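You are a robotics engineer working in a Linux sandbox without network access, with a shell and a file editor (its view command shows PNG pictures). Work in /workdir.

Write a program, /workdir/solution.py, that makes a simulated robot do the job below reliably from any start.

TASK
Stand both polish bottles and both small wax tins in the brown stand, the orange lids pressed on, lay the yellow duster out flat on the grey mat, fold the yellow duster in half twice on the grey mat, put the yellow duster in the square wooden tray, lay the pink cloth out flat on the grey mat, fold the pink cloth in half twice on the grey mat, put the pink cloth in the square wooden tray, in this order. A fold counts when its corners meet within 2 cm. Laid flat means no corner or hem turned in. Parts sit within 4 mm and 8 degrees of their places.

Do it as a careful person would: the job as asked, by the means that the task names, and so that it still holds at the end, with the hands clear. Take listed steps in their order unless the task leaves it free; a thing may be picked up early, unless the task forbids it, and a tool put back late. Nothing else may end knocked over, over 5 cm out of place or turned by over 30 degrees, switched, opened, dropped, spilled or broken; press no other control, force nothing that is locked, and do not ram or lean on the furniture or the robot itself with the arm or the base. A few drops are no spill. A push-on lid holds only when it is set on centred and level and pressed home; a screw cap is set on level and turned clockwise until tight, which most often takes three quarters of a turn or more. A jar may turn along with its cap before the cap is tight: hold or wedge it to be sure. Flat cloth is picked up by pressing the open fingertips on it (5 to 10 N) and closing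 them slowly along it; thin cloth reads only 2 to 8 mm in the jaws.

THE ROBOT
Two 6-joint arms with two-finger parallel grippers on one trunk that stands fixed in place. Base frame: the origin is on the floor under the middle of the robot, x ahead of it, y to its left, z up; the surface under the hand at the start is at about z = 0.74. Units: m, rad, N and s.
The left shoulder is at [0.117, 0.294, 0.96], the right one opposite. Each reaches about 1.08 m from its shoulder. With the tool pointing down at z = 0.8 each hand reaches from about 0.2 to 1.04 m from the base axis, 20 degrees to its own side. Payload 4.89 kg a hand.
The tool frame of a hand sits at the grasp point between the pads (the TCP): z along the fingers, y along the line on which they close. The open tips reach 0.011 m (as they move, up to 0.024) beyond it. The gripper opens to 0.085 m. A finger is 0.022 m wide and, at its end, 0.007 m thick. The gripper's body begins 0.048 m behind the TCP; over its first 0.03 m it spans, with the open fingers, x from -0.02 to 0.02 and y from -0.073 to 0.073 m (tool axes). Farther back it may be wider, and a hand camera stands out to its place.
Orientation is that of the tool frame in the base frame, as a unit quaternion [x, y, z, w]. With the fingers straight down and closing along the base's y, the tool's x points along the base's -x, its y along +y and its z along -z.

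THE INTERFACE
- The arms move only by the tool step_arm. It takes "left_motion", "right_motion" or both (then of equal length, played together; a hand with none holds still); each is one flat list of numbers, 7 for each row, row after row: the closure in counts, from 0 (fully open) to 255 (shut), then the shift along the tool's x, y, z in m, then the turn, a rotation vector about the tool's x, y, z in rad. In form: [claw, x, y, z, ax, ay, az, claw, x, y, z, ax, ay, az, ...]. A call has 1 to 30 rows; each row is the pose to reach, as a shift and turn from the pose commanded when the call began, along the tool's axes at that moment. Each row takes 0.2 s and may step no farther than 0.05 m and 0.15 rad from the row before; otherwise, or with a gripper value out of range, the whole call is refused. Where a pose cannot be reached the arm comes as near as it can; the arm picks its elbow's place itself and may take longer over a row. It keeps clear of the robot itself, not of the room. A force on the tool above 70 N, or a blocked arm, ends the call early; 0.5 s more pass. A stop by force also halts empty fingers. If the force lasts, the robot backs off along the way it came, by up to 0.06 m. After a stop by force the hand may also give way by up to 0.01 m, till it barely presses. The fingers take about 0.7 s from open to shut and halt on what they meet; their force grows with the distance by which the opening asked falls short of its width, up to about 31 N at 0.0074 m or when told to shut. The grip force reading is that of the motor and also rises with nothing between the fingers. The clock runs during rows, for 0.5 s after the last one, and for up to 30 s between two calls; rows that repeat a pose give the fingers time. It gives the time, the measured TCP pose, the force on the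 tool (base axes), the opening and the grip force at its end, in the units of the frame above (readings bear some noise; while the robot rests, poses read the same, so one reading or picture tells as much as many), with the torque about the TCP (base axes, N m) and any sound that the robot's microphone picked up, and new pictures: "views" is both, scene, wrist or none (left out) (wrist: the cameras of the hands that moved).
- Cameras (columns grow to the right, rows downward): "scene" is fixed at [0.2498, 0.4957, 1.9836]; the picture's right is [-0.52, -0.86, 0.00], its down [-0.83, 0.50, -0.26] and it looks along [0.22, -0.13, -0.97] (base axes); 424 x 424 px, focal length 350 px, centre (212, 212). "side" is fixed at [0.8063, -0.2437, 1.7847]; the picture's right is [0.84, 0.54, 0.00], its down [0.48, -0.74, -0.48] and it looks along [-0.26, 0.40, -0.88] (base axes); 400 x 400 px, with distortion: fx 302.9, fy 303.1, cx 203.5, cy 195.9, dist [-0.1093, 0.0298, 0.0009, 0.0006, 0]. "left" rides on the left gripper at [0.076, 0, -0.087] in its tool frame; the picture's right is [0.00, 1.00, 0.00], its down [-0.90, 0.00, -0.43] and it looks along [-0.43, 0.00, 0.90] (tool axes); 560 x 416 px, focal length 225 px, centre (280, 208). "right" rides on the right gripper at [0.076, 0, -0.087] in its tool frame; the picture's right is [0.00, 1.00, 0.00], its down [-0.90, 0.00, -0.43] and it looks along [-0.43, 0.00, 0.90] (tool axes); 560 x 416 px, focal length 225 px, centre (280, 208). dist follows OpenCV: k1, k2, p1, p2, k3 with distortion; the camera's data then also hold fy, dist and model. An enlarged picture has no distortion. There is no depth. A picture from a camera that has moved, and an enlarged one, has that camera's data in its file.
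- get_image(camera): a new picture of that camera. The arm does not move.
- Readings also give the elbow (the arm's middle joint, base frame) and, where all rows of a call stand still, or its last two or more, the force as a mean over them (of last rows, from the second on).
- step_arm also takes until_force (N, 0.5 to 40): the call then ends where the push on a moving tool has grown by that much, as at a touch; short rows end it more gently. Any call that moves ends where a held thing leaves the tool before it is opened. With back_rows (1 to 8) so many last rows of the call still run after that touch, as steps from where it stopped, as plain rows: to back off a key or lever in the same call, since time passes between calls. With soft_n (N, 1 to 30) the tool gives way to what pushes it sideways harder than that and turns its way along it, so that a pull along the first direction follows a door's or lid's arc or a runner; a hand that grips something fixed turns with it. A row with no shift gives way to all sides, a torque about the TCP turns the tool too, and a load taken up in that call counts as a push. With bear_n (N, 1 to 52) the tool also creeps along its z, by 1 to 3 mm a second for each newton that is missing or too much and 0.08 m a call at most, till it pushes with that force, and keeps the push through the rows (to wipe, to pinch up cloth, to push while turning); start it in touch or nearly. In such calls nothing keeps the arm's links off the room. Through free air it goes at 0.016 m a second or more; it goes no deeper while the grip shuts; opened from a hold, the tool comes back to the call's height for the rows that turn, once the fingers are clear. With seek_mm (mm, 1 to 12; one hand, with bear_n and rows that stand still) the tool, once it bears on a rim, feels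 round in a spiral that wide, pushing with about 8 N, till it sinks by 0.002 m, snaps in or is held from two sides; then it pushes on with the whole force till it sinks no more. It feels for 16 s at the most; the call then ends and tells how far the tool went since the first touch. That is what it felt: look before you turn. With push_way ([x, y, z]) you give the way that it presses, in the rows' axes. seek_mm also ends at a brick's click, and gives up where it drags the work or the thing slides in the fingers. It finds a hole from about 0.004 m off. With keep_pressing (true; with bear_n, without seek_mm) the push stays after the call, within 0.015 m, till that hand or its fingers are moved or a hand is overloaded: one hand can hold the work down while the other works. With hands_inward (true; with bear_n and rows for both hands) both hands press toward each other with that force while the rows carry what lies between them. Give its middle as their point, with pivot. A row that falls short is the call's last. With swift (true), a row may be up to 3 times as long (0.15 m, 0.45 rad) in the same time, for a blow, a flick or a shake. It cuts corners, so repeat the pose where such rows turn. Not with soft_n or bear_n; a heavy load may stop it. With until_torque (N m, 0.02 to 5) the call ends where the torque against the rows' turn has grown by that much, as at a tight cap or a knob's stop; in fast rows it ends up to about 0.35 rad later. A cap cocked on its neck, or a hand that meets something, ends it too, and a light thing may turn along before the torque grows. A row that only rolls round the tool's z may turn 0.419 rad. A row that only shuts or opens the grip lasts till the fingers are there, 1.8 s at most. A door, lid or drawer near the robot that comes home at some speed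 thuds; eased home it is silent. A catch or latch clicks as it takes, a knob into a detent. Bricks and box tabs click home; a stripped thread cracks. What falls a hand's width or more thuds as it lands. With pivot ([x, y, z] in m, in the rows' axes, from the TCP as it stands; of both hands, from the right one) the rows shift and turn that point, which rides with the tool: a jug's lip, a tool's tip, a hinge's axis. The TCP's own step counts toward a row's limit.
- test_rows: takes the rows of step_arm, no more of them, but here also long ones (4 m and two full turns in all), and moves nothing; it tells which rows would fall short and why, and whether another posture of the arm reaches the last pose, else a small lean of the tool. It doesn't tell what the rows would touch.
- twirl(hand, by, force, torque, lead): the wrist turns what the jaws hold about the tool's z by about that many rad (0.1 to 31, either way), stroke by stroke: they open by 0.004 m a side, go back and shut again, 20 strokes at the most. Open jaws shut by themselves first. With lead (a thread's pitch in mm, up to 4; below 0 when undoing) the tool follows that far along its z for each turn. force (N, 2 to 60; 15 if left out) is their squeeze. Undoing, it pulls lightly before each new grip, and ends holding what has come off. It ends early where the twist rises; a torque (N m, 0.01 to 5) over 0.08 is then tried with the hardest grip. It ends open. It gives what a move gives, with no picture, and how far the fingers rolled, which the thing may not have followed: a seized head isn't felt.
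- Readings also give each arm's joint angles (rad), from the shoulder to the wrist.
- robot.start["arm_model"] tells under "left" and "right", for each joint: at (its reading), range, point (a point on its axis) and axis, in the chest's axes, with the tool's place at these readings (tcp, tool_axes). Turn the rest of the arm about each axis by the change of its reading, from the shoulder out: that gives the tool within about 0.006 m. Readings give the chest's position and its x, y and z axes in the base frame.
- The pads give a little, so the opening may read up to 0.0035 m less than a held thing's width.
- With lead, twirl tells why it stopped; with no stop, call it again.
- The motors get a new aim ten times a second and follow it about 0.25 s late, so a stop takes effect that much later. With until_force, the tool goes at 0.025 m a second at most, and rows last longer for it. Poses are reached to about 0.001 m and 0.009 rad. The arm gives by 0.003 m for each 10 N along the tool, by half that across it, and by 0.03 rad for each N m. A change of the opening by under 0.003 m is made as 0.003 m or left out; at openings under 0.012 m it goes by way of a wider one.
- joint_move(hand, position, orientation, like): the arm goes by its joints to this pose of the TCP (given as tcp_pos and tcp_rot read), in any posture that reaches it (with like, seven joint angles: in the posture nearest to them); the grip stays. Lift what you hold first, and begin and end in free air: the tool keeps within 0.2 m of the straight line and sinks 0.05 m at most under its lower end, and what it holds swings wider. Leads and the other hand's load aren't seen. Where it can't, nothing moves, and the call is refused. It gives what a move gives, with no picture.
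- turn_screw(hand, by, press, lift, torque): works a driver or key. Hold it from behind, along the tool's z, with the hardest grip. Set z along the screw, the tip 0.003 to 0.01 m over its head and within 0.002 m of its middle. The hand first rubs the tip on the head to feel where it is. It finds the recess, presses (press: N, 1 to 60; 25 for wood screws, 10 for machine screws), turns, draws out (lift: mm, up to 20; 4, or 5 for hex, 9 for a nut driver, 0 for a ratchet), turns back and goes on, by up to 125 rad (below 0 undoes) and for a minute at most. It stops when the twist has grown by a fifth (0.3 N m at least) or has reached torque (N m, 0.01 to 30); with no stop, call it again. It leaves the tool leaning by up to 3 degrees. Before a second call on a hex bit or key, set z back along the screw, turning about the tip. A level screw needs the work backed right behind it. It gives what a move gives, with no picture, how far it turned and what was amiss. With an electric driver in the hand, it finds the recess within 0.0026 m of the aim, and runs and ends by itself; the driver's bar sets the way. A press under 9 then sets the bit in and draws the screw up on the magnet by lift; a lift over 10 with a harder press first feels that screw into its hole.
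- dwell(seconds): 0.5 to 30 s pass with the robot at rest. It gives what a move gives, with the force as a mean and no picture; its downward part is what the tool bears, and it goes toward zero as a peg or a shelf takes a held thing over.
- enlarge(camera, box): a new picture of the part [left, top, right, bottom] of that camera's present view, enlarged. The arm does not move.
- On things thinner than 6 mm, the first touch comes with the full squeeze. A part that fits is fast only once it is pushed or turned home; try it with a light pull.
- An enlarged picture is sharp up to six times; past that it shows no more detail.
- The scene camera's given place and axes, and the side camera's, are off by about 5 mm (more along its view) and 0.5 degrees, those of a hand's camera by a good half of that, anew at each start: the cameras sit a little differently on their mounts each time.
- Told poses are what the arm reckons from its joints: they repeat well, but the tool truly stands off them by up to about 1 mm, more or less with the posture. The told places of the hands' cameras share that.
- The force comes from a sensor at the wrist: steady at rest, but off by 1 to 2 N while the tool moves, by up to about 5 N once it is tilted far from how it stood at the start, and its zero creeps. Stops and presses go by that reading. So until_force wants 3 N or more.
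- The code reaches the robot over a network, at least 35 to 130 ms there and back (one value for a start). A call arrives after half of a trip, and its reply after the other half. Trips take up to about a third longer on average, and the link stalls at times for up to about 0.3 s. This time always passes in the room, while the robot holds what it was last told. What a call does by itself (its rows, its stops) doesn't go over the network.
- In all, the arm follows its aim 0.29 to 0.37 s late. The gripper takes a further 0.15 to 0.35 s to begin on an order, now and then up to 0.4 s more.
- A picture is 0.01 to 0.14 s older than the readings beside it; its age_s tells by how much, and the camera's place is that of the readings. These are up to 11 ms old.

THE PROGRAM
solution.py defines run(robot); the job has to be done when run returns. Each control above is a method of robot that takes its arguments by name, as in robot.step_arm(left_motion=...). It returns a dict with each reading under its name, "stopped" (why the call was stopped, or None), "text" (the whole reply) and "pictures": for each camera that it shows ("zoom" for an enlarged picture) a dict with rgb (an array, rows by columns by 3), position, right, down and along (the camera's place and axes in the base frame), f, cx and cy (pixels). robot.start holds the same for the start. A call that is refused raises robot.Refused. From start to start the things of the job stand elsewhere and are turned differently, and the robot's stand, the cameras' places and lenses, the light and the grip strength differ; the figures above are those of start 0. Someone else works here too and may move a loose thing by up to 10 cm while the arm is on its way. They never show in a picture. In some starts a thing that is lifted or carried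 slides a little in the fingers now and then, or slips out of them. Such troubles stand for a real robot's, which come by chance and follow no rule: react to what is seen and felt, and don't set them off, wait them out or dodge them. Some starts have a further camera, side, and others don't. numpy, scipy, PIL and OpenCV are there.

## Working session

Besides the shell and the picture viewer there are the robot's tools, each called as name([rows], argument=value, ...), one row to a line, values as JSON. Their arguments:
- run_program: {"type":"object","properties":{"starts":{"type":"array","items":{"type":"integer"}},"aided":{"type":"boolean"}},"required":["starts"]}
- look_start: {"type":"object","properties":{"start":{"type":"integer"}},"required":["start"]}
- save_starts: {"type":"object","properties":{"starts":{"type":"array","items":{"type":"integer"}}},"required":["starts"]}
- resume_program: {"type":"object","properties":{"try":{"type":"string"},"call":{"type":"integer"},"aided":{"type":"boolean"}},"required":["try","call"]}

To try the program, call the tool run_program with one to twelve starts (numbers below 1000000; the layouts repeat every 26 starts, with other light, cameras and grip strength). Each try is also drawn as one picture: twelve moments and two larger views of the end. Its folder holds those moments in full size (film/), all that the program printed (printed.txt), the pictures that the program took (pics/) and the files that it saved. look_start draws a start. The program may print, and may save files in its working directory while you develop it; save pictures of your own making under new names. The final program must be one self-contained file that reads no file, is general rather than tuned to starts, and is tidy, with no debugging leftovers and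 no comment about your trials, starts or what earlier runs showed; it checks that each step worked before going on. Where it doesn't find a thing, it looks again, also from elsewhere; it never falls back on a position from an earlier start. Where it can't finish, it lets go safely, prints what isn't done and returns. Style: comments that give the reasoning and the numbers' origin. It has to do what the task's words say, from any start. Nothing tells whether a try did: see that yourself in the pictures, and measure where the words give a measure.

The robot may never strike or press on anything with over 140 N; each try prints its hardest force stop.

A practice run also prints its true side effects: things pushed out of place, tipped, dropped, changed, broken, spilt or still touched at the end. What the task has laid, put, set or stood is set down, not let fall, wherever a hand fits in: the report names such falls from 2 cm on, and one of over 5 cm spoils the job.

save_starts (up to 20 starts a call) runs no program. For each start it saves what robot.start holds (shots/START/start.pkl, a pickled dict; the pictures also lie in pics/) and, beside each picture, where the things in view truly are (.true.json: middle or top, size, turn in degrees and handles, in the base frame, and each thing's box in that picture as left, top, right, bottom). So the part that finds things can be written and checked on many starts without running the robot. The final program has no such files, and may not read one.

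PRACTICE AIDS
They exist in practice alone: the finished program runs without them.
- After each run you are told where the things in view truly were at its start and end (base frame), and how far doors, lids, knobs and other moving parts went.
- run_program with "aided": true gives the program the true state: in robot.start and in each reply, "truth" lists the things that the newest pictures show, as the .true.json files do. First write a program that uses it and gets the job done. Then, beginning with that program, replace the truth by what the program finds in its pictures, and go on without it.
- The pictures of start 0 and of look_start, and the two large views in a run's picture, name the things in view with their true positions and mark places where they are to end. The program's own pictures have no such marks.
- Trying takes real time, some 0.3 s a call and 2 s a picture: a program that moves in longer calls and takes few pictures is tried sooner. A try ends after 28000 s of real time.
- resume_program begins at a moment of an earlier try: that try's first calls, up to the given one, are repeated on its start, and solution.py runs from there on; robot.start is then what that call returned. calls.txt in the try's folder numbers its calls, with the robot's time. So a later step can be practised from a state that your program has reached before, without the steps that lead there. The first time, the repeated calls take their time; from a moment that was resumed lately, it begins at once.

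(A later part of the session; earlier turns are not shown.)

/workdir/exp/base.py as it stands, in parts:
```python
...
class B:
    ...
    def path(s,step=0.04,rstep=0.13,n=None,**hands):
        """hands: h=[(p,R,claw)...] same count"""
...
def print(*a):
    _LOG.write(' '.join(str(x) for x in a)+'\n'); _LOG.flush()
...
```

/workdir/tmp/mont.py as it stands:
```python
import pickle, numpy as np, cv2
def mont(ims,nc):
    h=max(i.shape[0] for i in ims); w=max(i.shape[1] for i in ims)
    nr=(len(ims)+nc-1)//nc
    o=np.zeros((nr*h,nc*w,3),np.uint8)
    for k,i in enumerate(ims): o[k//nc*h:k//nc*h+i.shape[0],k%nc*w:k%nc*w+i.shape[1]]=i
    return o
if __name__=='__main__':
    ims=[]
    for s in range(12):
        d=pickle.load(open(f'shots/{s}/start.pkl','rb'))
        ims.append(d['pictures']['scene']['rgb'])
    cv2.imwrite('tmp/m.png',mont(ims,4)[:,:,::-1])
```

run_program(starts=[3,4,5,7,9,13,14,18,23,27,33,12], aided=true)

```text
start 3: the program ran to its end; ended at 516 s after 282 calls; force stops 0; side effects: none; picture: runs/014_start3/film.png
truly, at the start (base frame, m): small wax tin middle [0.399, -0.076, 0.758], turned 14.0 degrees; polish bottle middle [0.44, -0.148, 0.783], turned -51.0 degrees; small wax tin middle [0.496, -0.044, 0.758], turned -74.0 degrees; polish bottle middle [0.378, 0.015, 0.783], turned -159.0 degrees; orange tin lid middle [0.344, -0.177, 0.747], turned -64.0 degrees; orange tin lid middle [0.494, 0.054, 0.747], turned -16.0 degrees; yellow duster middle [0.465, 0.808, 0.759], its own corners [[0.449, 0.692, 0.742], [0.496, 0.772, 0.741], [0.451, 0.917, 0.759], [0.423, 0.727, 0.76]], 19% lying open; grey mat top [0.605, 0.355, 0.742], turned -90.0 degrees; cloth tray top [0.776, -0.075, 0.747], turned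 -86.0 degrees; pink cloth middle [0.734, 0.73, 0.763], its own corners [[0.707, 0.823, 0.741], [0.712, 0.777, 0.741], [0.723, 0.674, 0.783], [0.68, 0.757, 0.741]], 24% lying open; brown polish stand middle [0.59, -0.056, 0.755], turned -90.0 degrees; square wooden tray middle [0.776, -0.075, 0.757], turned -86.0 degrees
truly, at the end (base frame, m): small wax tin middle [0.399, -0.076, 0.758], turned 14.0 degrees; polish bottle middle [0.44, -0.148, 0.783], turned -51.0 degrees; small wax tin middle [0.496, -0.044, 0.758], turned -74.0 degrees; polish bottle middle [0.378, 0.015, 0.783], turned -159.0 degrees; orange tin lid middle [0.344, -0.177, 0.747], turned -64.0 degrees; orange tin lid middle [0.494, 0.054, 0.747], turned -16.0 degrees; yellow duster middle [0.465, 0.808, 0.759], its own corners [[0.449, 0.692, 0.742], [0.496, 0.772, 0.741], [0.451, 0.917, 0.759], [0.423, 0.727, 0.76]], 19% lying open; grey mat top [0.605, 0.355, 0.742], turned -90.0 degrees; cloth tray top [0.776, -0.075, 0.747], turned -86.0 degrees; pink cloth middle [0.338, 0.383, 0.745], its own corners [[0.318, 0.384, 0.75], [0.324, 0.425, 0.778], [0.427, 0.454, 0.75], [0.296, 0.383, 0.698]], 21% lying open; brown polish stand middle [0.59, -0.056, 0.755], turned -90.0 degrees; square wooden tray middle [0.776, -0.075, 0.757], turned -86.0 degrees; orange t-shirt middle [0.555, -0.394, 0.752], its own corners (two of the hem, then the upper outer ends) [[0.361, -0.391, 0.745], [0.357, -0.404, 0.765], [0.509, -0.476, 0.759], [0.504, -0.314, 0.759]], the middle of its top edge [0.665, -0.408, 0.759], 37% lying open

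start 4: the program ran to its end; ended at 537 s after 291 calls; force stops 0; side effects: buffing cloth on the floor; picture: runs/014_start4/film.png
truly, at the start (base frame, m): small wax tin middle [0.603, -0.519, 0.758], turned -146.0 degrees; polish bottle middle [0.615, -0.437, 0.783], turned -141.0 degrees; small wax tin middle [0.684, -0.509, 0.758], turned 162.0 degrees; polish bottle middle [0.767, -0.455, 0.783], turned 123.0 degrees; orange tin lid middle [0.61, -0.313, 0.747], turned 65.0 degrees; orange tin lid middle [0.751, -0.331, 0.747], turned 87.0 degrees; yellow duster middle [0.75, 0.447, 0.761], its own corners [[0.77, 0.332, 0.741], [0.776, 0.414, 0.741], [0.716, 0.541, 0.757], [0.744, 0.373, 0.752]], 19% lying open; grey mat top [0.855, 0.005, 0.742], turned -90.0 degrees; cloth tray top [1.027, -0.394, 0.747], turned -89.0 degrees; pink cloth middle [0.995, 0.378, 0.759], its own corners [[1.006, 0.479, 0.741], [0.982, 0.394, 0.741], [0.96, 0.345, 0.783], [0.971, 0.466, 0.741]], 26% lying open; brown polish stand middle [0.84, -0.406, 0.755], turned -90.0 degrees
truly, at the end (base frame, m): small wax tin middle [0.603, -0.519, 0.758], turned -146.0 degrees; polish bottle middle [0.615, -0.437, 0.783], turned -141.0 degrees; small wax tin middle [0.684, -0.509, 0.758], turned 162.0 degrees; polish bottle middle [0.767, -0.455, 0.783], turned 123.0 degrees; orange tin lid middle [0.61, -0.313, 0.747], turned 65.0 degrees; orange tin lid middle [0.751, -0.331, 0.747], turned 87.0 degrees; yellow duster middle [0.75, 0.447, 0.761], its own corners [[0.77, 0.332, 0.741], [0.776, 0.414, 0.741], [0.716, 0.541, 0.757], [0.744, 0.373, 0.752]], 19% lying open; grey mat top [0.855, 0.005, 0.742], turned -90.0 degrees; cloth tray top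 [1.027, -0.394, 0.747], turned -89.0 degrees; pink cloth middle [0.515, -0.022, 0.018], its own corners [[0.522, -0.055, 0.001], [0.455, -0.039, 0.001], [0.496, 0.023, 0.008], [0.549, -0.012, 0.001]], 24% lying open; brown polish stand middle [0.84, -0.406, 0.755], turned -90.0 degrees

start 5: the program ran to its end; ended at 446 s after 248 calls; force stops 1, the hardest at 70 N; side effects: none; picture: runs/014_start5/film.png
truly, at the start (base frame, m): small wax tin middle [0.473, -0.028, 0.758], turned -100.0 degrees; polish bottle middle [0.4, -0.1, 0.783], turned 48.0 degrees; small wax tin middle [0.545, -0.06, 0.758], turned 179.0 degrees; polish bottle middle [0.56, 0.097, 0.783], turned -22.0 degrees; orange tin lid middle [0.454, 0.053, 0.747], turned 118.0 degrees; orange tin lid middle [0.41, 0.143, 0.748], turned 135.0 degrees; yellow duster middle [0.46, 0.831, 0.759], its own corners [[0.511, 0.729, 0.741], [0.498, 0.805, 0.741], [0.404, 0.932, 0.741], [0.489, 0.766, 0.761]], 21% lying open; grey mat top [0.655, 0.405, 0.742], turned -90.0 degrees; cloth tray top [0.85, -0.008, 0.747], turned -93.0 degrees; pink cloth middle [0.705, 0.827, 0.764], its own corners [[0.726, 0.934, 0.741], [0.7, 0.858, 0.741], [0.686, 0.785, 0.778], [0.681, 0.873, 0.741]], 23% lying open; brown polish stand middle [0.64, -0.006, 0.755], turned -90.0 degrees; square wooden tray middle [0.85, -0.008, 0.757], turned -93.0 degrees
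truly, at the end (base frame, m): small wax tin middle [0.473, -0.028, 0.758], turned -100.0 degrees; polish bottle middle [0.4, -0.1, 0.783], turned 48.0 degrees; small wax tin middle [0.545, -0.06, 0.758], turned 179.0 degrees; polish bottle middle [0.561, 0.094, 0.783], turned -19.0 degrees; orange tin lid middle [0.454, 0.053, 0.747], turned 118.0 degrees; orange tin lid middle [0.41, 0.143, 0.748], turned 135.0 degrees; yellow duster middle [0.46, 0.831, 0.759], its own corners [[0.511, 0.729, 0.741], [0.498, 0.805, 0.741], [0.404, 0.932, 0.741], [0.489, 0.766, 0.761]], 21% lying open; grey mat top [0.655, 0.405, 0.742], turned -90.0 degrees; cloth tray top [0.85, -0.008, 0.747], turned -93.0 degrees; pink cloth middle [0.582, 0.308, 0.749], its own corners [[0.553, 0.232, 0.763], [0.565, 0.124, 0.741], [0.607, 0.231, 0.755], [0.592, 0.489, 0.76]], 55% lying open; brown polish stand middle [0.64, -0.006, 0.755], turned -90.0 degrees; square wooden tray middle [0.85, -0.008, 0.757], turned -93.0 degrees; orange t-shirt middle [0.605, -0.344, 0.752], its own corners (two of the hem, then the upper outer ends) [[0.411, -0.341, 0.745], [0.407, -0.354, 0.765], [0.559, -0.426, 0.759], [0.554, -0.264, 0.759]], the middle of its top edge [0.715, -0.358, 0.759], 37% lying open

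start 7: the program ran to its end; ended at 612 s after 325 calls; force stops 0; side effects: none; picture: runs/014_start7/film.png
truly, at the start (base frame, m): small wax tin middle [0.45, -0.382, 0.758], turned -83.0 degrees; polish bottle middle [0.452, -0.454, 0.783], turned -134.0 degrees; small wax tin middle [0.537, -0.423, 0.758], turned -38.0 degrees; polish bottle middle [0.537, -0.301, 0.783], turned 8.0 degrees; orange tin lid middle [0.409, -0.283, 0.747], turned 174.0 degrees; orange tin lid middle [0.506, -0.524, 0.747], turned -77.0 degrees; yellow duster middle [0.509, 0.414, 0.761], its own corners [[0.48, 0.311, 0.741], [0.542, 0.38, 0.741], [0.491, 0.513, 0.774], [0.463, 0.331, 0.741]], 18% lying open; grey mat top [0.655, 0.005, 0.742], turned -90.0 degrees; cloth tray top [0.836, -0.401, 0.747], turned -89.0 degrees; pink cloth middle [0.767, 0.444, 0.759], its own corners [[0.737, 0.523, 0.741], [0.754, 0.45, 0.741], [0.733, 0.389, 0.78], [0.72, 0.513, 0.741]], 24% lying open; brown polish stand middle [0.64, -0.406, 0.755], turned -90.0 degrees; square wooden tray middle [0.836, -0.401, 0.757], turned -89.0 degrees
truly, at the end (base frame, m): small wax tin middle [0.45, -0.382, 0.758], turned -83.0 degrees; polish bottle middle [0.452, -0.454, 0.783], turned -134.0 degrees; small wax tin middle [0.537, -0.423, 0.758], turned -38.0 degrees; polish bottle middle [0.537, -0.301, 0.783], turned 8.0 degrees; orange tin lid middle [0.409, -0.283, 0.747], turned 174.0 degrees; orange tin lid middle [0.506, -0.524, 0.747], turned -77.0 degrees; yellow duster middle [0.835, -0.409, 0.76], its own corners [[0.762, -0.352, 0.748], [0.774, -0.339, 0.766], [0.765, -0.427, 0.748], [0.773, -0.375, 0.748]], 22% lying open; grey mat top [0.655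, 0.005, 0.742], turned -90.0 degrees; cloth tray top [0.836, -0.401, 0.747], turned -89.0 degrees; pink cloth middle [0.767, 0.444, 0.759], its own corners [[0.737, 0.523, 0.741], [0.754, 0.45, 0.741], [0.733, 0.389, 0.78], [0.72, 0.513, 0.741]], 24% lying open; square wooden tray middle [0.836, -0.401, 0.757], turned -89.0 degrees; brown polish stand middle [0.64, -0.406, 0.755], turned -90.0 degrees

start 9: the program ran to its end; ended at 580 s after 296 calls; force stops 0; side effects: buffing cloth is still touched; picture: runs/014_start9/film.png
truly, at the start (base frame, m): small wax tin middle [0.36, 0.072, 0.758], turned 33.0 degrees; polish bottle middle [0.481, 0.022, 0.783], turned -169.0 degrees; small wax tin middle [0.563, 0.095, 0.758], turned -160.0 degrees; polish bottle middle [0.541, -0.034, 0.783], turned -99.0 degrees; orange tin lid middle [0.469, 0.096, 0.747], turned 127.0 degrees; orange tin lid middle [0.432, -0.102, 0.747], turned 65.0 degrees; yellow duster middle [0.475, 0.861, 0.761], its own corners [[0.472, 0.739, 0.743], [0.523, 0.826, 0.741], [0.427, 0.95, 0.755], [0.488, 0.778, 0.763]], 19% lying open; grey mat top [0.655, 0.405, 0.742], turned -90.0 degrees; cloth tray top [0.831, -0.023, 0.747], turned -90.0 degrees; pink cloth middle [0.726, 0.82, 0.763], its own corners [[0.723, 0.935, 0.751], [0.726, 0.842, 0.741], [0.691, 0.797, 0.767], [0.702, 0.894, 0.742]], 24% lying open; brown polish stand middle [0.64, -0.006, 0.755], turned -90.0 degrees; square wooden tray middle [0.831, -0.023, 0.757], turned -90.0 degrees
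truly, at the end (base frame, m): small wax tin middle [0.36, 0.072, 0.758], turned 33.0 degrees; polish bottle middle [0.481, 0.022, 0.783], turned -169.0 degrees; small wax tin middle [0.563, 0.097, 0.758], turned -164.0 degrees; polish bottle middle [0.541, -0.034, 0.783], turned -99.0 degrees; orange tin lid middle [0.469, 0.096, 0.747], turned 127.0 degrees; orange tin lid middle [0.432, -0.102, 0.747], turned 65.0 degrees; yellow duster middle [0.475, 0.861, 0.761], its own corners [[0.472, 0.739, 0.743], [0.523, 0.826, 0.741], [0.427, 0.95, 0.755], [0.488, 0.778, 0.763]], 19% lying open; grey mat top [0.655, 0.405, 0.742], turned -90.0 degrees; cloth tray top [0.831, -0.023, 0.747], turned -90.0 degrees; pink cloth middle [0.479, 0.304, 0.747], its own corners [[0.598, 0.146, 0.747], [0.607, 0.42, 0.756], [0.383, 0.451, 0.775], [0.403, 0.178, 0.75]], 77% lying open; brown polish stand middle [0.64, -0.006, 0.755], turned -90.0 degrees; square wooden tray middle [0.831, -0.023, 0.757], turned -90.0 degrees

start 13: the program ran to its end; ended at 523 s after 271 calls; force stops 0; side effects: none; picture: runs/014_start13/film.png
truly, at the start (base frame, m): small wax tin middle [0.596, -0.422, 0.758], turned -67.0 degrees; polish bottle middle [0.732, -0.53, 0.783], turned -46.0 degrees; small wax tin middle [0.759, -0.424, 0.758], turned -127.0 degrees; polish bottle middle [0.657, -0.53, 0.783], turned 124.0 degrees; orange tin lid middle [0.693, -0.346, 0.747], turned 88.0 degrees; orange tin lid middle [0.678, -0.43, 0.747], turned 107.0 degrees; yellow duster middle [0.712, 0.411, 0.764], its own corners [[0.706, 0.297, 0.746], [0.748, 0.385, 0.741], [0.674, 0.507, 0.763], [0.716, 0.338, 0.777]], 17% lying open; grey mat top [0.855, 0.005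, 0.742], turned -90.0 degrees; cloth tray top [1.04, -0.423, 0.747], turned -91.0 degrees; pink cloth middle [0.99, 0.39, 0.764], its own corners [[0.988, 0.488, 0.741], [0.979, 0.438, 0.743], [0.934, 0.346, 0.781], [0.979, 0.447, 0.742]], 23% lying open
truly, at the end (base frame, m): small wax tin middle [0.596, -0.422, 0.758], turned -67.0 degrees; polish bottle middle [0.732, -0.53, 0.783], turned -46.0 degrees; small wax tin middle [0.759, -0.424, 0.758], turned -127.0 degrees; polish bottle middle [0.657, -0.53, 0.783], turned 124.0 degrees; orange tin lid middle [0.693, -0.346, 0.747], turned 88.0 degrees; orange tin lid middle [0.678, -0.43, 0.747], turned 107.0 degrees; yellow duster middle [0.782, -0.024, 0.752], its own corners [[0.766, -0.039, 0.748], [0.757, -0.188, 0.743], [0.804, -0.017, 0.743], [0.817, 0.166, 0.743]], 48% lying open; grey mat top [0.855, 0.005, 0.742], turned -90.0 degrees; cloth tray top [1.04, -0.423, 0.747], turned -91.0 degrees; pink cloth middle [0.99, 0.39, 0.764], its own corners [[0.988, 0.488, 0.741], [0.979, 0.438, 0.743], [0.934, 0.346, 0.781], [0.979, 0.447, 0.742]], 23% lying open; brown polish stand middle [0.84, -0.406, 0.755], turned -90.0 degrees

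start 14: the program ran to its end; ended at 369 s after 220 calls; force stops 0; side effects: none; picture: runs/014_start14/film.png
truly, at the start (base frame, m): small wax tin middle [0.35, -0.069, 0.758], turned -175.0 degrees; polish bottle middle [0.474, -0.152, 0.783], turned 111.0 degrees; small wax tin middle [0.501, -0.049, 0.758], turned 165.0 degrees; polish bottle middle [0.365, -0.146, 0.783], turned -17.0 degrees; orange tin lid middle [0.377, 0.041, 0.747], turned 132.0 degrees; orange tin lid middle [0.492, 0.024, 0.747], turned 4.0 degrees; yellow duster middle [0.413, 0.809, 0.76], its own corners [[0.391, 0.696, 0.758], [0.439, 0.77, 0.741], [0.396, 0.91, 0.762], [0.412, 0.731, 0.762]], 18% lying open; grey mat top [0.605, 0.355, 0.742], turned -90.0 degrees; cloth tray top [0.768, -0.062, 0.747], turned -88.0 degrees; pink cloth middle [0.627, 0.747, 0.76], its own corners [[0.653, 0.851, 0.741], [0.624, 0.763, 0.741], [0.621, 0.711, 0.778], [0.586, 0.83, 0.742]], 27% lying open; brown polish stand middle [0.59, -0.056, 0.755], turned -90.0 degrees
truly, at the end (base frame, m): small wax tin middle [0.35, -0.069, 0.758], turned -175.0 degrees; polish bottle middle [0.474, -0.152, 0.783], turned 111.0 degrees; small wax tin middle [0.501, -0.049, 0.758], turned 165.0 degrees; polish bottle middle [0.365, -0.146, 0.783], turned -17.0 degrees; orange tin lid middle [0.377, 0.041, 0.747], turned 132.0 degrees; orange tin lid middle [0.492, 0.024, 0.747], turned 4.0 degrees; yellow duster middle [0.578, 0.287, 0.749], its own corners [[0.725, 0.189, 0.743], [0.669, 0.249, 0.758], [0.386, 0.344, 0.76], [0.546, 0.28, 0.743]], 45% lying open; grey mat top [0.605, 0.355, 0.742], turned -90.0 degrees; cloth tray top [0.768, -0.062, 0.747], turned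 -88.0 degrees; pink cloth middle [0.627, 0.747, 0.759], its own corners [[0.653, 0.851, 0.741], [0.624, 0.763, 0.741], [0.621, 0.711, 0.778], [0.578, 0.833, 0.742]], 27% lying open; brown polish stand middle [0.59, -0.056, 0.755], turned -90.0 degrees; square wooden tray middle [0.768, -0.062, 0.757], turned -88.0 degrees; orange t-shirt middle [0.555, -0.394, 0.752], its own corners (two of the hem, then the upper outer ends) [[0.361, -0.391, 0.745], [0.357, -0.404, 0.765], [0.509, -0.476, 0.759], [0.504, -0.314, 0.759]], the middle of its top edge [0.665, -0.408, 0.759], 37% lying open

start 18: the program ran to its end; ended at 616 s after 331 calls; force stops 0; side effects: none; picture: runs/014_start18/film.png
truly, at the start (base frame, m): small wax tin middle [0.496, -0.166, 0.758], turned 7.0 degrees; polish bottle middle [0.589, -0.111, 0.783], turned -119.0 degrees; small wax tin middle [0.612, 0.012, 0.758], turned -80.0 degrees; polish bottle middle [0.545, 0.015, 0.783], turned 46.0 degrees; orange tin lid middle [0.591, 0.088, 0.748], turned 171.0 degrees; orange tin lid middle [0.466, -0.049, 0.747], turned 78.0 degrees; yellow duster middle [0.565, 0.773, 0.762], its own corners [[0.572, 0.663, 0.749], [0.6, 0.751, 0.741], [0.549, 0.862, 0.777], [0.548, 0.691, 0.759]], 18% lying open; grey mat top [0.705, 0.355, 0.742], turned -90.0 degrees; cloth tray top [0.886, -0.06, 0.747], turned -95.0 degrees; pink cloth middle [0.769, 0.784, 0.757], its own corners [[0.785, 0.863, 0.741], [0.773, 0.782, 0.741], [0.705, 0.761, 0.777], [0.73, 0.875, 0.744]], 28% lying open; brown polish stand middle [0.69, -0.056, 0.755], turned -90.0 degrees; square wooden tray middle [0.886, -0.06, 0.757], turned -95.0 degrees
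truly, at the end (base frame, m): small wax tin middle [0.496, -0.166, 0.758], turned 7.0 degrees; polish bottle middle [0.589, -0.111, 0.783], turned -119.0 degrees; small wax tin middle [0.612, 0.012, 0.758], turned -80.0 degrees; polish bottle middle [0.545, 0.015, 0.783], turned 46.0 degrees; orange tin lid middle [0.591, 0.088, 0.748], turned 171.0 degrees; orange tin lid middle [0.466, -0.049, 0.747], turned 78.0 degrees; yellow duster middle [0.887, -0.053, 0.758], its own corners [[0.778, -0.037, 0.748], [0.867, -0.126, 0.751], [0.877, -0.149, 0.749], [0.815, -0.134, 0.748]], 26% lying open; grey mat top [0.705, 0.355, 0.742], turned -90.0 degrees; cloth tray top [0.886, -0.06, 0.747], turned -95.0 degrees; pink cloth middle [0.769, 0.784, 0.757], its own corners [[0.785, 0.863, 0.741], [0.773, 0.782, 0.741], [0.705, 0.761, 0.777], [0.73, 0.875, 0.745]], 28% lying open; square wooden tray middle [0.886, -0.06, 0.757], turned -95.0 degrees; brown polish stand middle [0.69, -0.056, 0.755], turned -90.0 degrees

start 23: the program ran to its end; ended at 596 s after 332 calls; force stops 0; side effects: none; picture: runs/014_start23/film.png
truly, at the start (base frame, m): small wax tin middle [0.543, -0.519, 0.758], turned -15.0 degrees; polish bottle middle [0.432, -0.474, 0.783], turned -84.0 degrees; small wax tin middle [0.519, -0.347, 0.758], turned 102.0 degrees; polish bottle middle [0.611, -0.454, 0.783], turned 12.0 degrees; orange tin lid middle [0.436, -0.389, 0.747], turned -170.0 degrees; orange tin lid middle [0.481, -0.258, 0.747], turned -164.0 degrees; yellow duster middle [0.558, 0.522, 0.758], its own corners [[0.612, 0.409, 0.748], [0.603, 0.505, 0.741], [0.487, 0.594, 0.763], [0.57, 0.444, 0.753]], 18% lying open; grey mat top [0.705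, 0.055, 0.742], turned -90.0 degrees; cloth tray top [0.9, -0.344, 0.747], turned -91.0 degrees; pink cloth middle [0.799, 0.434, 0.761], its own corners [[0.854, 0.52, 0.741], [0.811, 0.45, 0.741], [0.776, 0.403, 0.782], [0.764, 0.533, 0.742]], 28% lying open; brown polish stand middle [0.69, -0.356, 0.755], turned -90.0 degrees
truly, at the end (base frame, m): small wax tin middle [0.543, -0.519, 0.758], turned -15.0 degrees; polish bottle middle [0.432, -0.474, 0.783], turned -84.0 degrees; small wax tin middle [0.519, -0.347, 0.758], turned 102.0 degrees; polish bottle middle [0.611, -0.454, 0.783], turned 12.0 degrees; orange tin lid middle [0.436, -0.389, 0.747], turned -170.0 degrees; orange tin lid middle [0.481, -0.258, 0.747], turned -164.0 degrees; yellow duster middle [0.892, -0.388, 0.766], its own corners [[0.892, -0.271, 0.748], [0.842, -0.295, 0.766], [0.847, -0.457, 0.748], [0.86, -0.423, 0.748]], 23% lying open; grey mat top [0.705, 0.055, 0.742], turned -90.0 degrees; cloth tray top [0.9, -0.344, 0.747], turned -91.0 degrees; pink cloth middle [0.799, 0.434, 0.761], its own corners [[0.854, 0.52, 0.741], [0.811, 0.45, 0.741], [0.776, 0.403, 0.782], [0.764, 0.533, 0.742]], 28% lying open; square wooden tray middle [0.9, -0.344, 0.757], turned -91.0 degrees; brown polish stand middle [0.69, -0.356, 0.755], turned -90.0 degrees

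start 27: the program ran to its end; ended at 537 s after 294 calls; force stops 0; side effects: buffing cloth on the floor; picture: runs/014_start27/film.png
truly, at the start (base frame, m): small wax tin middle [0.49, -0.154, 0.758], turned -113.0 degrees; polish bottle middle [0.591, -0.221, 0.783], turned 154.0 degrees; small wax tin middle [0.478, -0.073, 0.758], turned -165.0 degrees; polish bottle middle [0.575, -0.33, 0.783], turned -5.0 degrees; orange tin lid middle [0.567, -0.112, 0.747], turned -169.0 degrees; orange tin lid middle [0.643, -0.133, 0.747], turned -80.0 degrees; yellow duster middle [0.531, 0.687, 0.758], its own corners [[0.51, 0.57, 0.741], [0.57, 0.651, 0.741], [0.497, 0.799, 0.749], [0.545, 0.599, 0.75]], 20% lying open; grey mat top [0.755, 0.205, 0.742], turned -90.0 degrees; cloth tray top [0.936, -0.217, 0.747], turned -91.0 degrees; pink cloth middle [0.806, 0.578, 0.761], its own corners [[0.834, 0.679, 0.741], [0.806, 0.602, 0.741], [0.798, 0.528, 0.781], [0.788, 0.659, 0.742]], 24% lying open; brown polish stand middle [0.74, -0.206, 0.755], turned -90.0 degrees
truly, at the end (base frame, m): small wax tin middle [0.49, -0.154, 0.758], turned -113.0 degrees; polish bottle middle [0.591, -0.221, 0.783], turned 154.0 degrees; small wax tin middle [0.478, -0.073, 0.758], turned -165.0 degrees; polish bottle middle [0.575, -0.33, 0.783], turned -5.0 degrees; orange tin lid middle [0.567, -0.112, 0.747], turned -169.0 degrees; orange tin lid middle [0.643, -0.133, 0.747], turned -80.0 degrees; yellow duster middle [0.531, 0.687, 0.758], its own corners [[0.51, 0.57, 0.741], [0.57, 0.651, 0.741], [0.497, 0.799, 0.749], [0.545, 0.599, 0.75]], 20% lying open; grey mat top [0.755, 0.205, 0.742], turned -90.0 degrees; cloth tray top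 [0.936, -0.217, 0.747], turned -91.0 degrees; pink cloth middle [0.427, 0.007, 0.008], its own corners [[0.341, 0.081, 0.019], [0.319, -0.098, 0.01], [0.566, -0.057, 0.001], [0.572, 0.112, 0.027]], 45% lying open; brown polish stand middle [0.74, -0.206, 0.755], turned -90.0 degrees; square wooden tray middle [0.936, -0.217, 0.757], turned -91.0 degrees

start 33: the program ran to its end; ended at 606 s after 325 calls; force stops 0; side effects: none; picture: runs/014_start33/film.png
truly, at the start (base frame, m): small wax tin middle [0.45, -0.382, 0.758], turned -83.0 degrees; polish bottle middle [0.452, -0.454, 0.783], turned -134.0 degrees; small wax tin middle [0.537, -0.423, 0.758], turned -38.0 degrees; polish bottle middle [0.537, -0.301, 0.783], turned 8.0 degrees; orange tin lid middle [0.409, -0.283, 0.747], turned 174.0 degrees; orange tin lid middle [0.506, -0.524, 0.747], turned -77.0 degrees; yellow duster middle [0.509, 0.414, 0.761], its own corners [[0.48, 0.311, 0.741], [0.542, 0.38, 0.741], [0.491, 0.513, 0.774], [0.463, 0.331, 0.741]], 18% lying open; grey mat top [0.655, 0.005, 0.742], turned -90.0 degrees; cloth tray top [0.836, -0.401, 0.747], turned -89.0 degrees; pink cloth middle [0.767, 0.444, 0.759], its own corners [[0.737, 0.523, 0.741], [0.754, 0.45, 0.741], [0.733, 0.389, 0.78], [0.72, 0.513, 0.741]], 24% lying open; brown polish stand middle [0.64, -0.406, 0.755], turned -90.0 degrees
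truly, at the end (base frame, m): small wax tin middle [0.45, -0.382, 0.758], turned -83.0 degrees; polish bottle middle [0.452, -0.454, 0.783], turned -134.0 degrees; small wax tin middle [0.537, -0.423, 0.758], turned -38.0 degrees; polish bottle middle [0.537, -0.301, 0.783], turned 8.0 degrees; orange tin lid middle [0.409, -0.283, 0.747], turned 174.0 degrees; orange tin lid middle [0.506, -0.524, 0.747], turned -77.0 degrees; yellow duster middle [0.836, -0.376, 0.76], its own corners [[0.794, -0.456, 0.748], [0.794, -0.445, 0.752], [0.755, -0.421, 0.748], [0.769, -0.351, 0.748]], 29% lying open; grey mat top [0.655, 0.005, 0.742], turned -90.0 degrees; cloth tray top [0.836, -0.401, 0.747], turned -89.0 degrees; pink cloth middle [0.767, 0.444, 0.759], its own corners [[0.737, 0.523, 0.741], [0.754, 0.45, 0.741], [0.733, 0.389, 0.78], [0.72, 0.513, 0.741]], 24% lying open; square wooden tray middle [0.836, -0.401, 0.757], turned -89.0 degrees; brown polish stand middle [0.64, -0.406, 0.755], turned -90.0 degrees

start 12: the program crashed; ended at 348 s after 194 calls; force stops 2, the hardest at 70 N; side effects: cloth tray is still touched; picture: runs/014_start12/film.png
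truly, at the start (base frame, m): small wax tin middle [0.452, -0.115, 0.758], turned 175.0 degrees; polish bottle middle [0.393, 0.013, 0.783], turned 75.0 degrees; small wax tin middle [0.317, -0.019, 0.758], turned -101.0 degrees; polish bottle middle [0.469, -0.026, 0.783], turned 19.0 degrees; orange tin lid middle [0.349, 0.095, 0.747], turned -157.0 degrees; orange tin lid middle [0.457, 0.097, 0.747], turned -76.0 degrees; yellow duster middle [0.37, 0.821, 0.762], its own corners [[0.392, 0.708, 0.745], [0.414, 0.798, 0.741], [0.325, 0.917, 0.75], [0.376, 0.735, 0.763]], 18% lying open; grey mat top [0.555, 0.405, 0.742], turned -90.0 degrees; cloth tray top [0.73, 0.013, 0.747], turned -88.0 degrees; pink cloth middle [0.698, 0.807, 0.764], its own corners [[0.702, 0.903, 0.741], [0.675, 0.827, 0.741], [0.677, 0.761, 0.785], [0.678, 0.872, 0.757]], 20% lying open; brown polish stand middle [0.54, -0.006, 0.755], turned -90.0 degrees; square wooden tray middle [0.73, 0.013, 0.757], turned -88.0 degrees
truly, at the end (base frame, m): small wax tin middle [0.452, -0.115, 0.758], turned 175.0 degrees; polish bottle middle [0.393, 0.013, 0.783], turned 75.0 degrees; small wax tin middle [0.317, -0.019, 0.758], turned -101.0 degrees; polish bottle middle [0.469, -0.026, 0.783], turned 19.0 degrees; orange tin lid middle [0.349, 0.095, 0.747], turned -157.0 degrees; orange tin lid middle [0.457, 0.097, 0.747], turned -76.0 degrees; yellow duster middle [0.37, 0.821, 0.762], its own corners [[0.392, 0.708, 0.745], [0.414, 0.798, 0.741], [0.325, 0.917, 0.75], [0.376, 0.735, 0.763]], 18% lying open; grey mat top [0.555, 0.405, 0.742], turned -90.0 degrees; cloth tray top [0.728, 0.03, 0.747], turned -90.0 degrees; pink cloth middle [0.608, 0.295, 0.745], its own corners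 [[0.458, 0.151, 0.743], [0.746, 0.156, 0.745], [0.75, 0.398, 0.743], [0.485, 0.441, 0.768]], 90% lying open; square wooden tray middle [0.728, 0.03, 0.757], turned -90.0 degrees; brown polish stand middle [0.54, -0.006, 0.755], turned -90.0 degrees
Traceback (most recent call last):
  File "solution.py", line 1648, in run
    c.final_lay(scan, int(variants.pop()))
    ~~~~~~~~~~~^^^^^^^^^^^^^^^^^^^^^^^^^^^
  File "solution.py", line 1508, in final_lay
    self.hang(plan, self.fabric.side - (0.024 if v != 2 else 0.08))
    ~~~~~~~~~^^^^^^^^^^^^^^^^^^^^^^^^^^^^^^^^^^^^^^^^^^^^^^^^^^^^^^
  File "solution.py", line 1415, in hang
    self.pinch(plan.starts, gap=gap)
    ~~~~~~~~~~^^^^^^^^^^^^^^^^^^^^^^
  File "solution.py", line 1378, in pinch
    rig.move(over)
    ~~~~~~~~^^^^^^
  File "solution.py", line 457, in move
    raise Trouble(stopped)
<run_path>.Trouble: stopped in row 1 (left hand): the force on the tool passed its limit at 70 N (the readings are from after the stop); the commanded pose is now the measured one

During handling of the above exception, another exception occurred:

Traceback (most recent call last):
  File "solution.py", line 1651, in run
    c.put_down([hand for hand in HANDS if rig.opening[hand] < 0.01] or [LEFT])
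    ~~~~~~~~~~^^^^^^^^^^^^^^^^^^^^^^^^^^^^^^^^^^^^^^^^^^^^^^^^^^^^^^^^^^^^^^^^
  File "solution.py", line 1393, in put_down
    self.go({hand: at_height(self.tips(hand), MAT_Z + 0.005) for hand in hands}, 0.02)
    ~~~~~~~^^^^^^^^^^^^^^^^^^^^^^^^^^^^^^^^^^^^^^^^^^^^^^^^^^^^^^^^^^^^^^^^^^^^^^^^^^^
  File "solution.py", line 1371, in go
    return self.rig.move(self.tool_paths(paths, step), step=0.049, **options)
           ~~~~~~~~~~~~~^^^^^^^^^^^^^^^^^^^^^^^^^^^^^^^^^^^^^^^^^^^^^^^^^^^^^
  File "solution.py", line 462, in move
    raise Trouble('a hand fell short of its pose')
<run_path>.Trouble: a hand fell short of its pose
```

```bash
cd /workdir
cat > tmp/ls.py <<'EOF'
import sys,re,glob
for d in sys.argv[1:]:
    out=[]
    for l in open(f'runs/{d}/log.txt'):
        l=l.strip().replace('np.float64','').replace('array','')
        if l.startswith('scan'):
            m=re.match(r'scan (\d+) \S+ \d+ area (\S+)',l); o=re.search(r'\((0\.\d+|1\.0), \[\[',l); out.append(f'#{m[1]}:{o[1] if o else "?"}')
        elif l.startswith('hems'): out.append('FLAT' if 'True' in l else '')
        elif l.startswith('LAY'): out.append('L'+l.split()[1])
        elif l.startswith('pair'): out.append('P'+l.split()[1])
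        elif l.startswith(('DRAG','FOLD','TRANSFER')): out.append(l.split()[0])
        elif l.startswith(('TROUBLE','FAILED')): out.append('!'+l[8:50].replace('stopped in row','row').replace('the held thing left the tool','LEFT'))
        elif l.startswith('end'): out.append(l[:16])
    print(d,' '.join(x for x in out if x))
EOF
python3 tmp/ls.py $(ls runs | grep ^014)
```

```text
014_start12 #1:0.2 #2:0.37 !a pinch caught nothing #3:0.37 #4:0.45 #5:0.73 P0.28 #6:0.91 DRAG #7:0.94 L4 !a pinch caught nothing #8:0.95 L3 !row 1 (left hand): the force on #9:0.9 L0 !row 1 (left hand): the force on
014_start13 #1:0.17 #2:0.28 #3:0.44 #4:0.6 !a pinch caught nothing #5:0.59 #6:0.4 #7:0.33 #8:0.38 #9:0.35 #10:0.49 #11:0.48 !a pinch caught nothing #12:0.48 end 523.1 1483.2
014_start14 #1:0.18 #2:0.28 #3:0.33 P0.05 #4:0.45 P0.08 !no clear way for the right hand #5:0.45 P0.08 !no clear way for the right hand #6:0.45 P0.08 !no clear way for the right hand #7:0.45 P0.08 !no clear way for the right hand #8:0.45 P0.08 !no clear way for the right hand #9:0.45 P0.08 !no clear way for the right hand #10:0.45 P0.08 !no clear way for the right hand #11:0.45 P0.08 !no clear way for the right hand #12:0.45 end 368.9 908.43
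014_start18 #1:0.18 #2:0.48 P0.14 #3:0.71 P0.39 #4:0.9 DRAG #5:0.96 L4 #6:0.93 L3 #7:0.98 DRAG !a hand fell short of its pose #8:1.0 L2 #9:0.87 DRAG !a hand fell short of its pose #10:0.89 L1 #11:0.87 L0 !a pinch caught nothing #12:0.86 FOLD1 #13:0.54 FOLD2 #14:0.31 TRANSFER end 615.4 1784.5
014_start23 #1:0.18 !a pinch caught nothing #2:0.18 #3:0.41 P0.29 #4:0.94 L0 #5:0.94 L3 #6:0.99 L2 #7:0.98 L4 #8:0.96 DRAG #9:0.98 L1 #10:0.88 L0 !a pinch caught nothing #11:0.86 DRAG #12:0.88 FOLD1 #13:0.48 FOLD2 #14:0.27 TRANSFER end 595.6 1814.4
014_start27 #1:0.24 #2:0.38 P0.21 !a pinch caught nothing #3:0.38 P0.22 !a pinch caught nothing #4:0.4 P0.23 #5:0.63 P0.84 #6:0.91 L3 #7:0.95 L2 !row 16 (left hand): the held th !the pink cloth was not found !the pink cloth was not found !the pink cloth was not found !the pink cloth was not found !the pink cloth was not found FOLD1 ! pinch caught nothing end 537.0 1403.7
014_start3 #1:0.24 #2:0.39 P0.09 #3:0.28 P0.06 #4:0.57 P0.25 #5:0.91 L2 !a pinch caught nothing #6:0.92 DRAG !no clear way for the right hand #7:0.93 DRAG !a hand fell short of its pose #8:0.95 L4 #9:0.97 L3 #10:0.89 DRAG #11:0.9 L1 !the cloth has slipped out #12:0.21 end 516.1 1505.5
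014_start33 #1:0.18 #2:0.25 #3:0.36 #4:0.38 #5:0.33 #6:0.35 #7:0.36 !a pinch caught nothing #8:0.34 !a pinch caught nothing #9:0.33 #10:0.42 #11:0.74 P0.46 #12:0.93 FOLD1 #13:0.53 FOLD2 #14:0.32 TRANSFER end 605.5 1915.5
014_start4 #1:0.26 #2:0.41 P0.13 #3:0.47 P0.14 #4:0.59 !a pinch caught nothing #5:0.61 !row 28 (left hand): the held th #6:0.35 #7:0.42 #8:0.38 P0.11 !the cloth has slipped out !the pink cloth was not found !the pink cloth was not found !the pink cloth was not found !the pink cloth was not found end 536.6 1477.0
014_start5 #1:0.23 !a pinch caught nothing #2:0.23 !a pinch caught nothing #3:0.24 #4:0.37 P0.05 #5:0.5 P0.14 !a pinch caught nothing #6:0.5 P0.17 !a pinch caught nothing #7:0.48 !a pinch caught nothing #8:0.51 P0.21 !a hand fell short of its pose #9:0.23 #10:0.54 P0.21 !row 1 (right hand): the force o #11:0.54 P0.18 !a hand fell short of its pose !a hand fell short of its pose end 446.2 1251.0
014_start7 #1:0.18 #2:0.46 P0.13 #3:0.41 P0.2 #4:0.61 P0.28 #5:0.83 L1 #6:0.83 L3 #7:0.97 DRAG #8:0.98 L4 !a pinch caught nothing #9:0.95 L2 !row 4 (left hand): the held thi #10:0.95 L0 #11:0.95 DRAG #12:1.0 FOLD1 #13:0.5 FOLD2 #14:0.27 TRANSFER end 612.2 1813.9
014_start9 #1:0.24 #2:0.38 P0.1 #3:0.29 #4:0.31 P0.14 #5:0.41 P0.16 #6:0.83 L3 #7:0.94 DRAG #8:0.95 L0 #9:0.92 DRAG #10:0.96 L4 #11:0.93 L1 #12:0.87 FOLD1 !topped in row 4 (left hand): the held thin end 579.8 1769.4
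```

```bash
cd /workdir && cat > tmp/sv.py <<'EOF'
"""sv.py ncols scale mode dir:a-b ...   (mode p photo, h height, b both)"""
import sys,glob,cv2,numpy as np,os
sys.path.insert(0,'tmp')
from mont import mont
nc=int(sys.argv[1]); sc=float(sys.argv[2]); mode=sys.argv[3]; ims=[]
for a in sys.argv[4:]:
    d,_,r=a.partition(':')
    fs=sorted(glob.glob(f'runs/{d}/scan_*.png'),key=lambda f:(os.path.basename(f)[5]!='y',f))
    if r:
        keep=[]
        for part in r.split(','):
            pre=part[0] if part[0] in 'yp' else ''; part=part[len(pre):]
            lo,_,hi=part.partition('-'); keep+=[f for f in fs if int(lo)<=int(f[-6:-4])<=int(hi or lo) and os.path.basename(f)[5:].startswith(pre)]
        fs=keep
    for f in fs:
        im=cv2.imread(f); n=im.shape[1]; c=int(os.environ.get('CROP',45))
        p,h=im[c:n-c,c:n-c],im[n+c:2*n-c,c:n-c]
        im={'p':p,'h':h,'b':np.vstack([p,h])}[mode]
        im=cv2.resize(im,None,fx=sc,fy=sc,interpolation=cv2.INTER_AREA if sc<1 else cv2.INTER_CUBIC)
        cv2.putText(im,d.split('start')[1]+':'+f[-7:-4],(3,12),0,0.42,(255,255,255),1); ims.append(im)
cv2.imwrite('tmp/m.png',mont(ims,nc))
EOF
python3 tmp/sv.py 7 0.58 p 014_start18:4-14 014_start23:4-14 014_start7:5-14
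```

```text
(no output)
```

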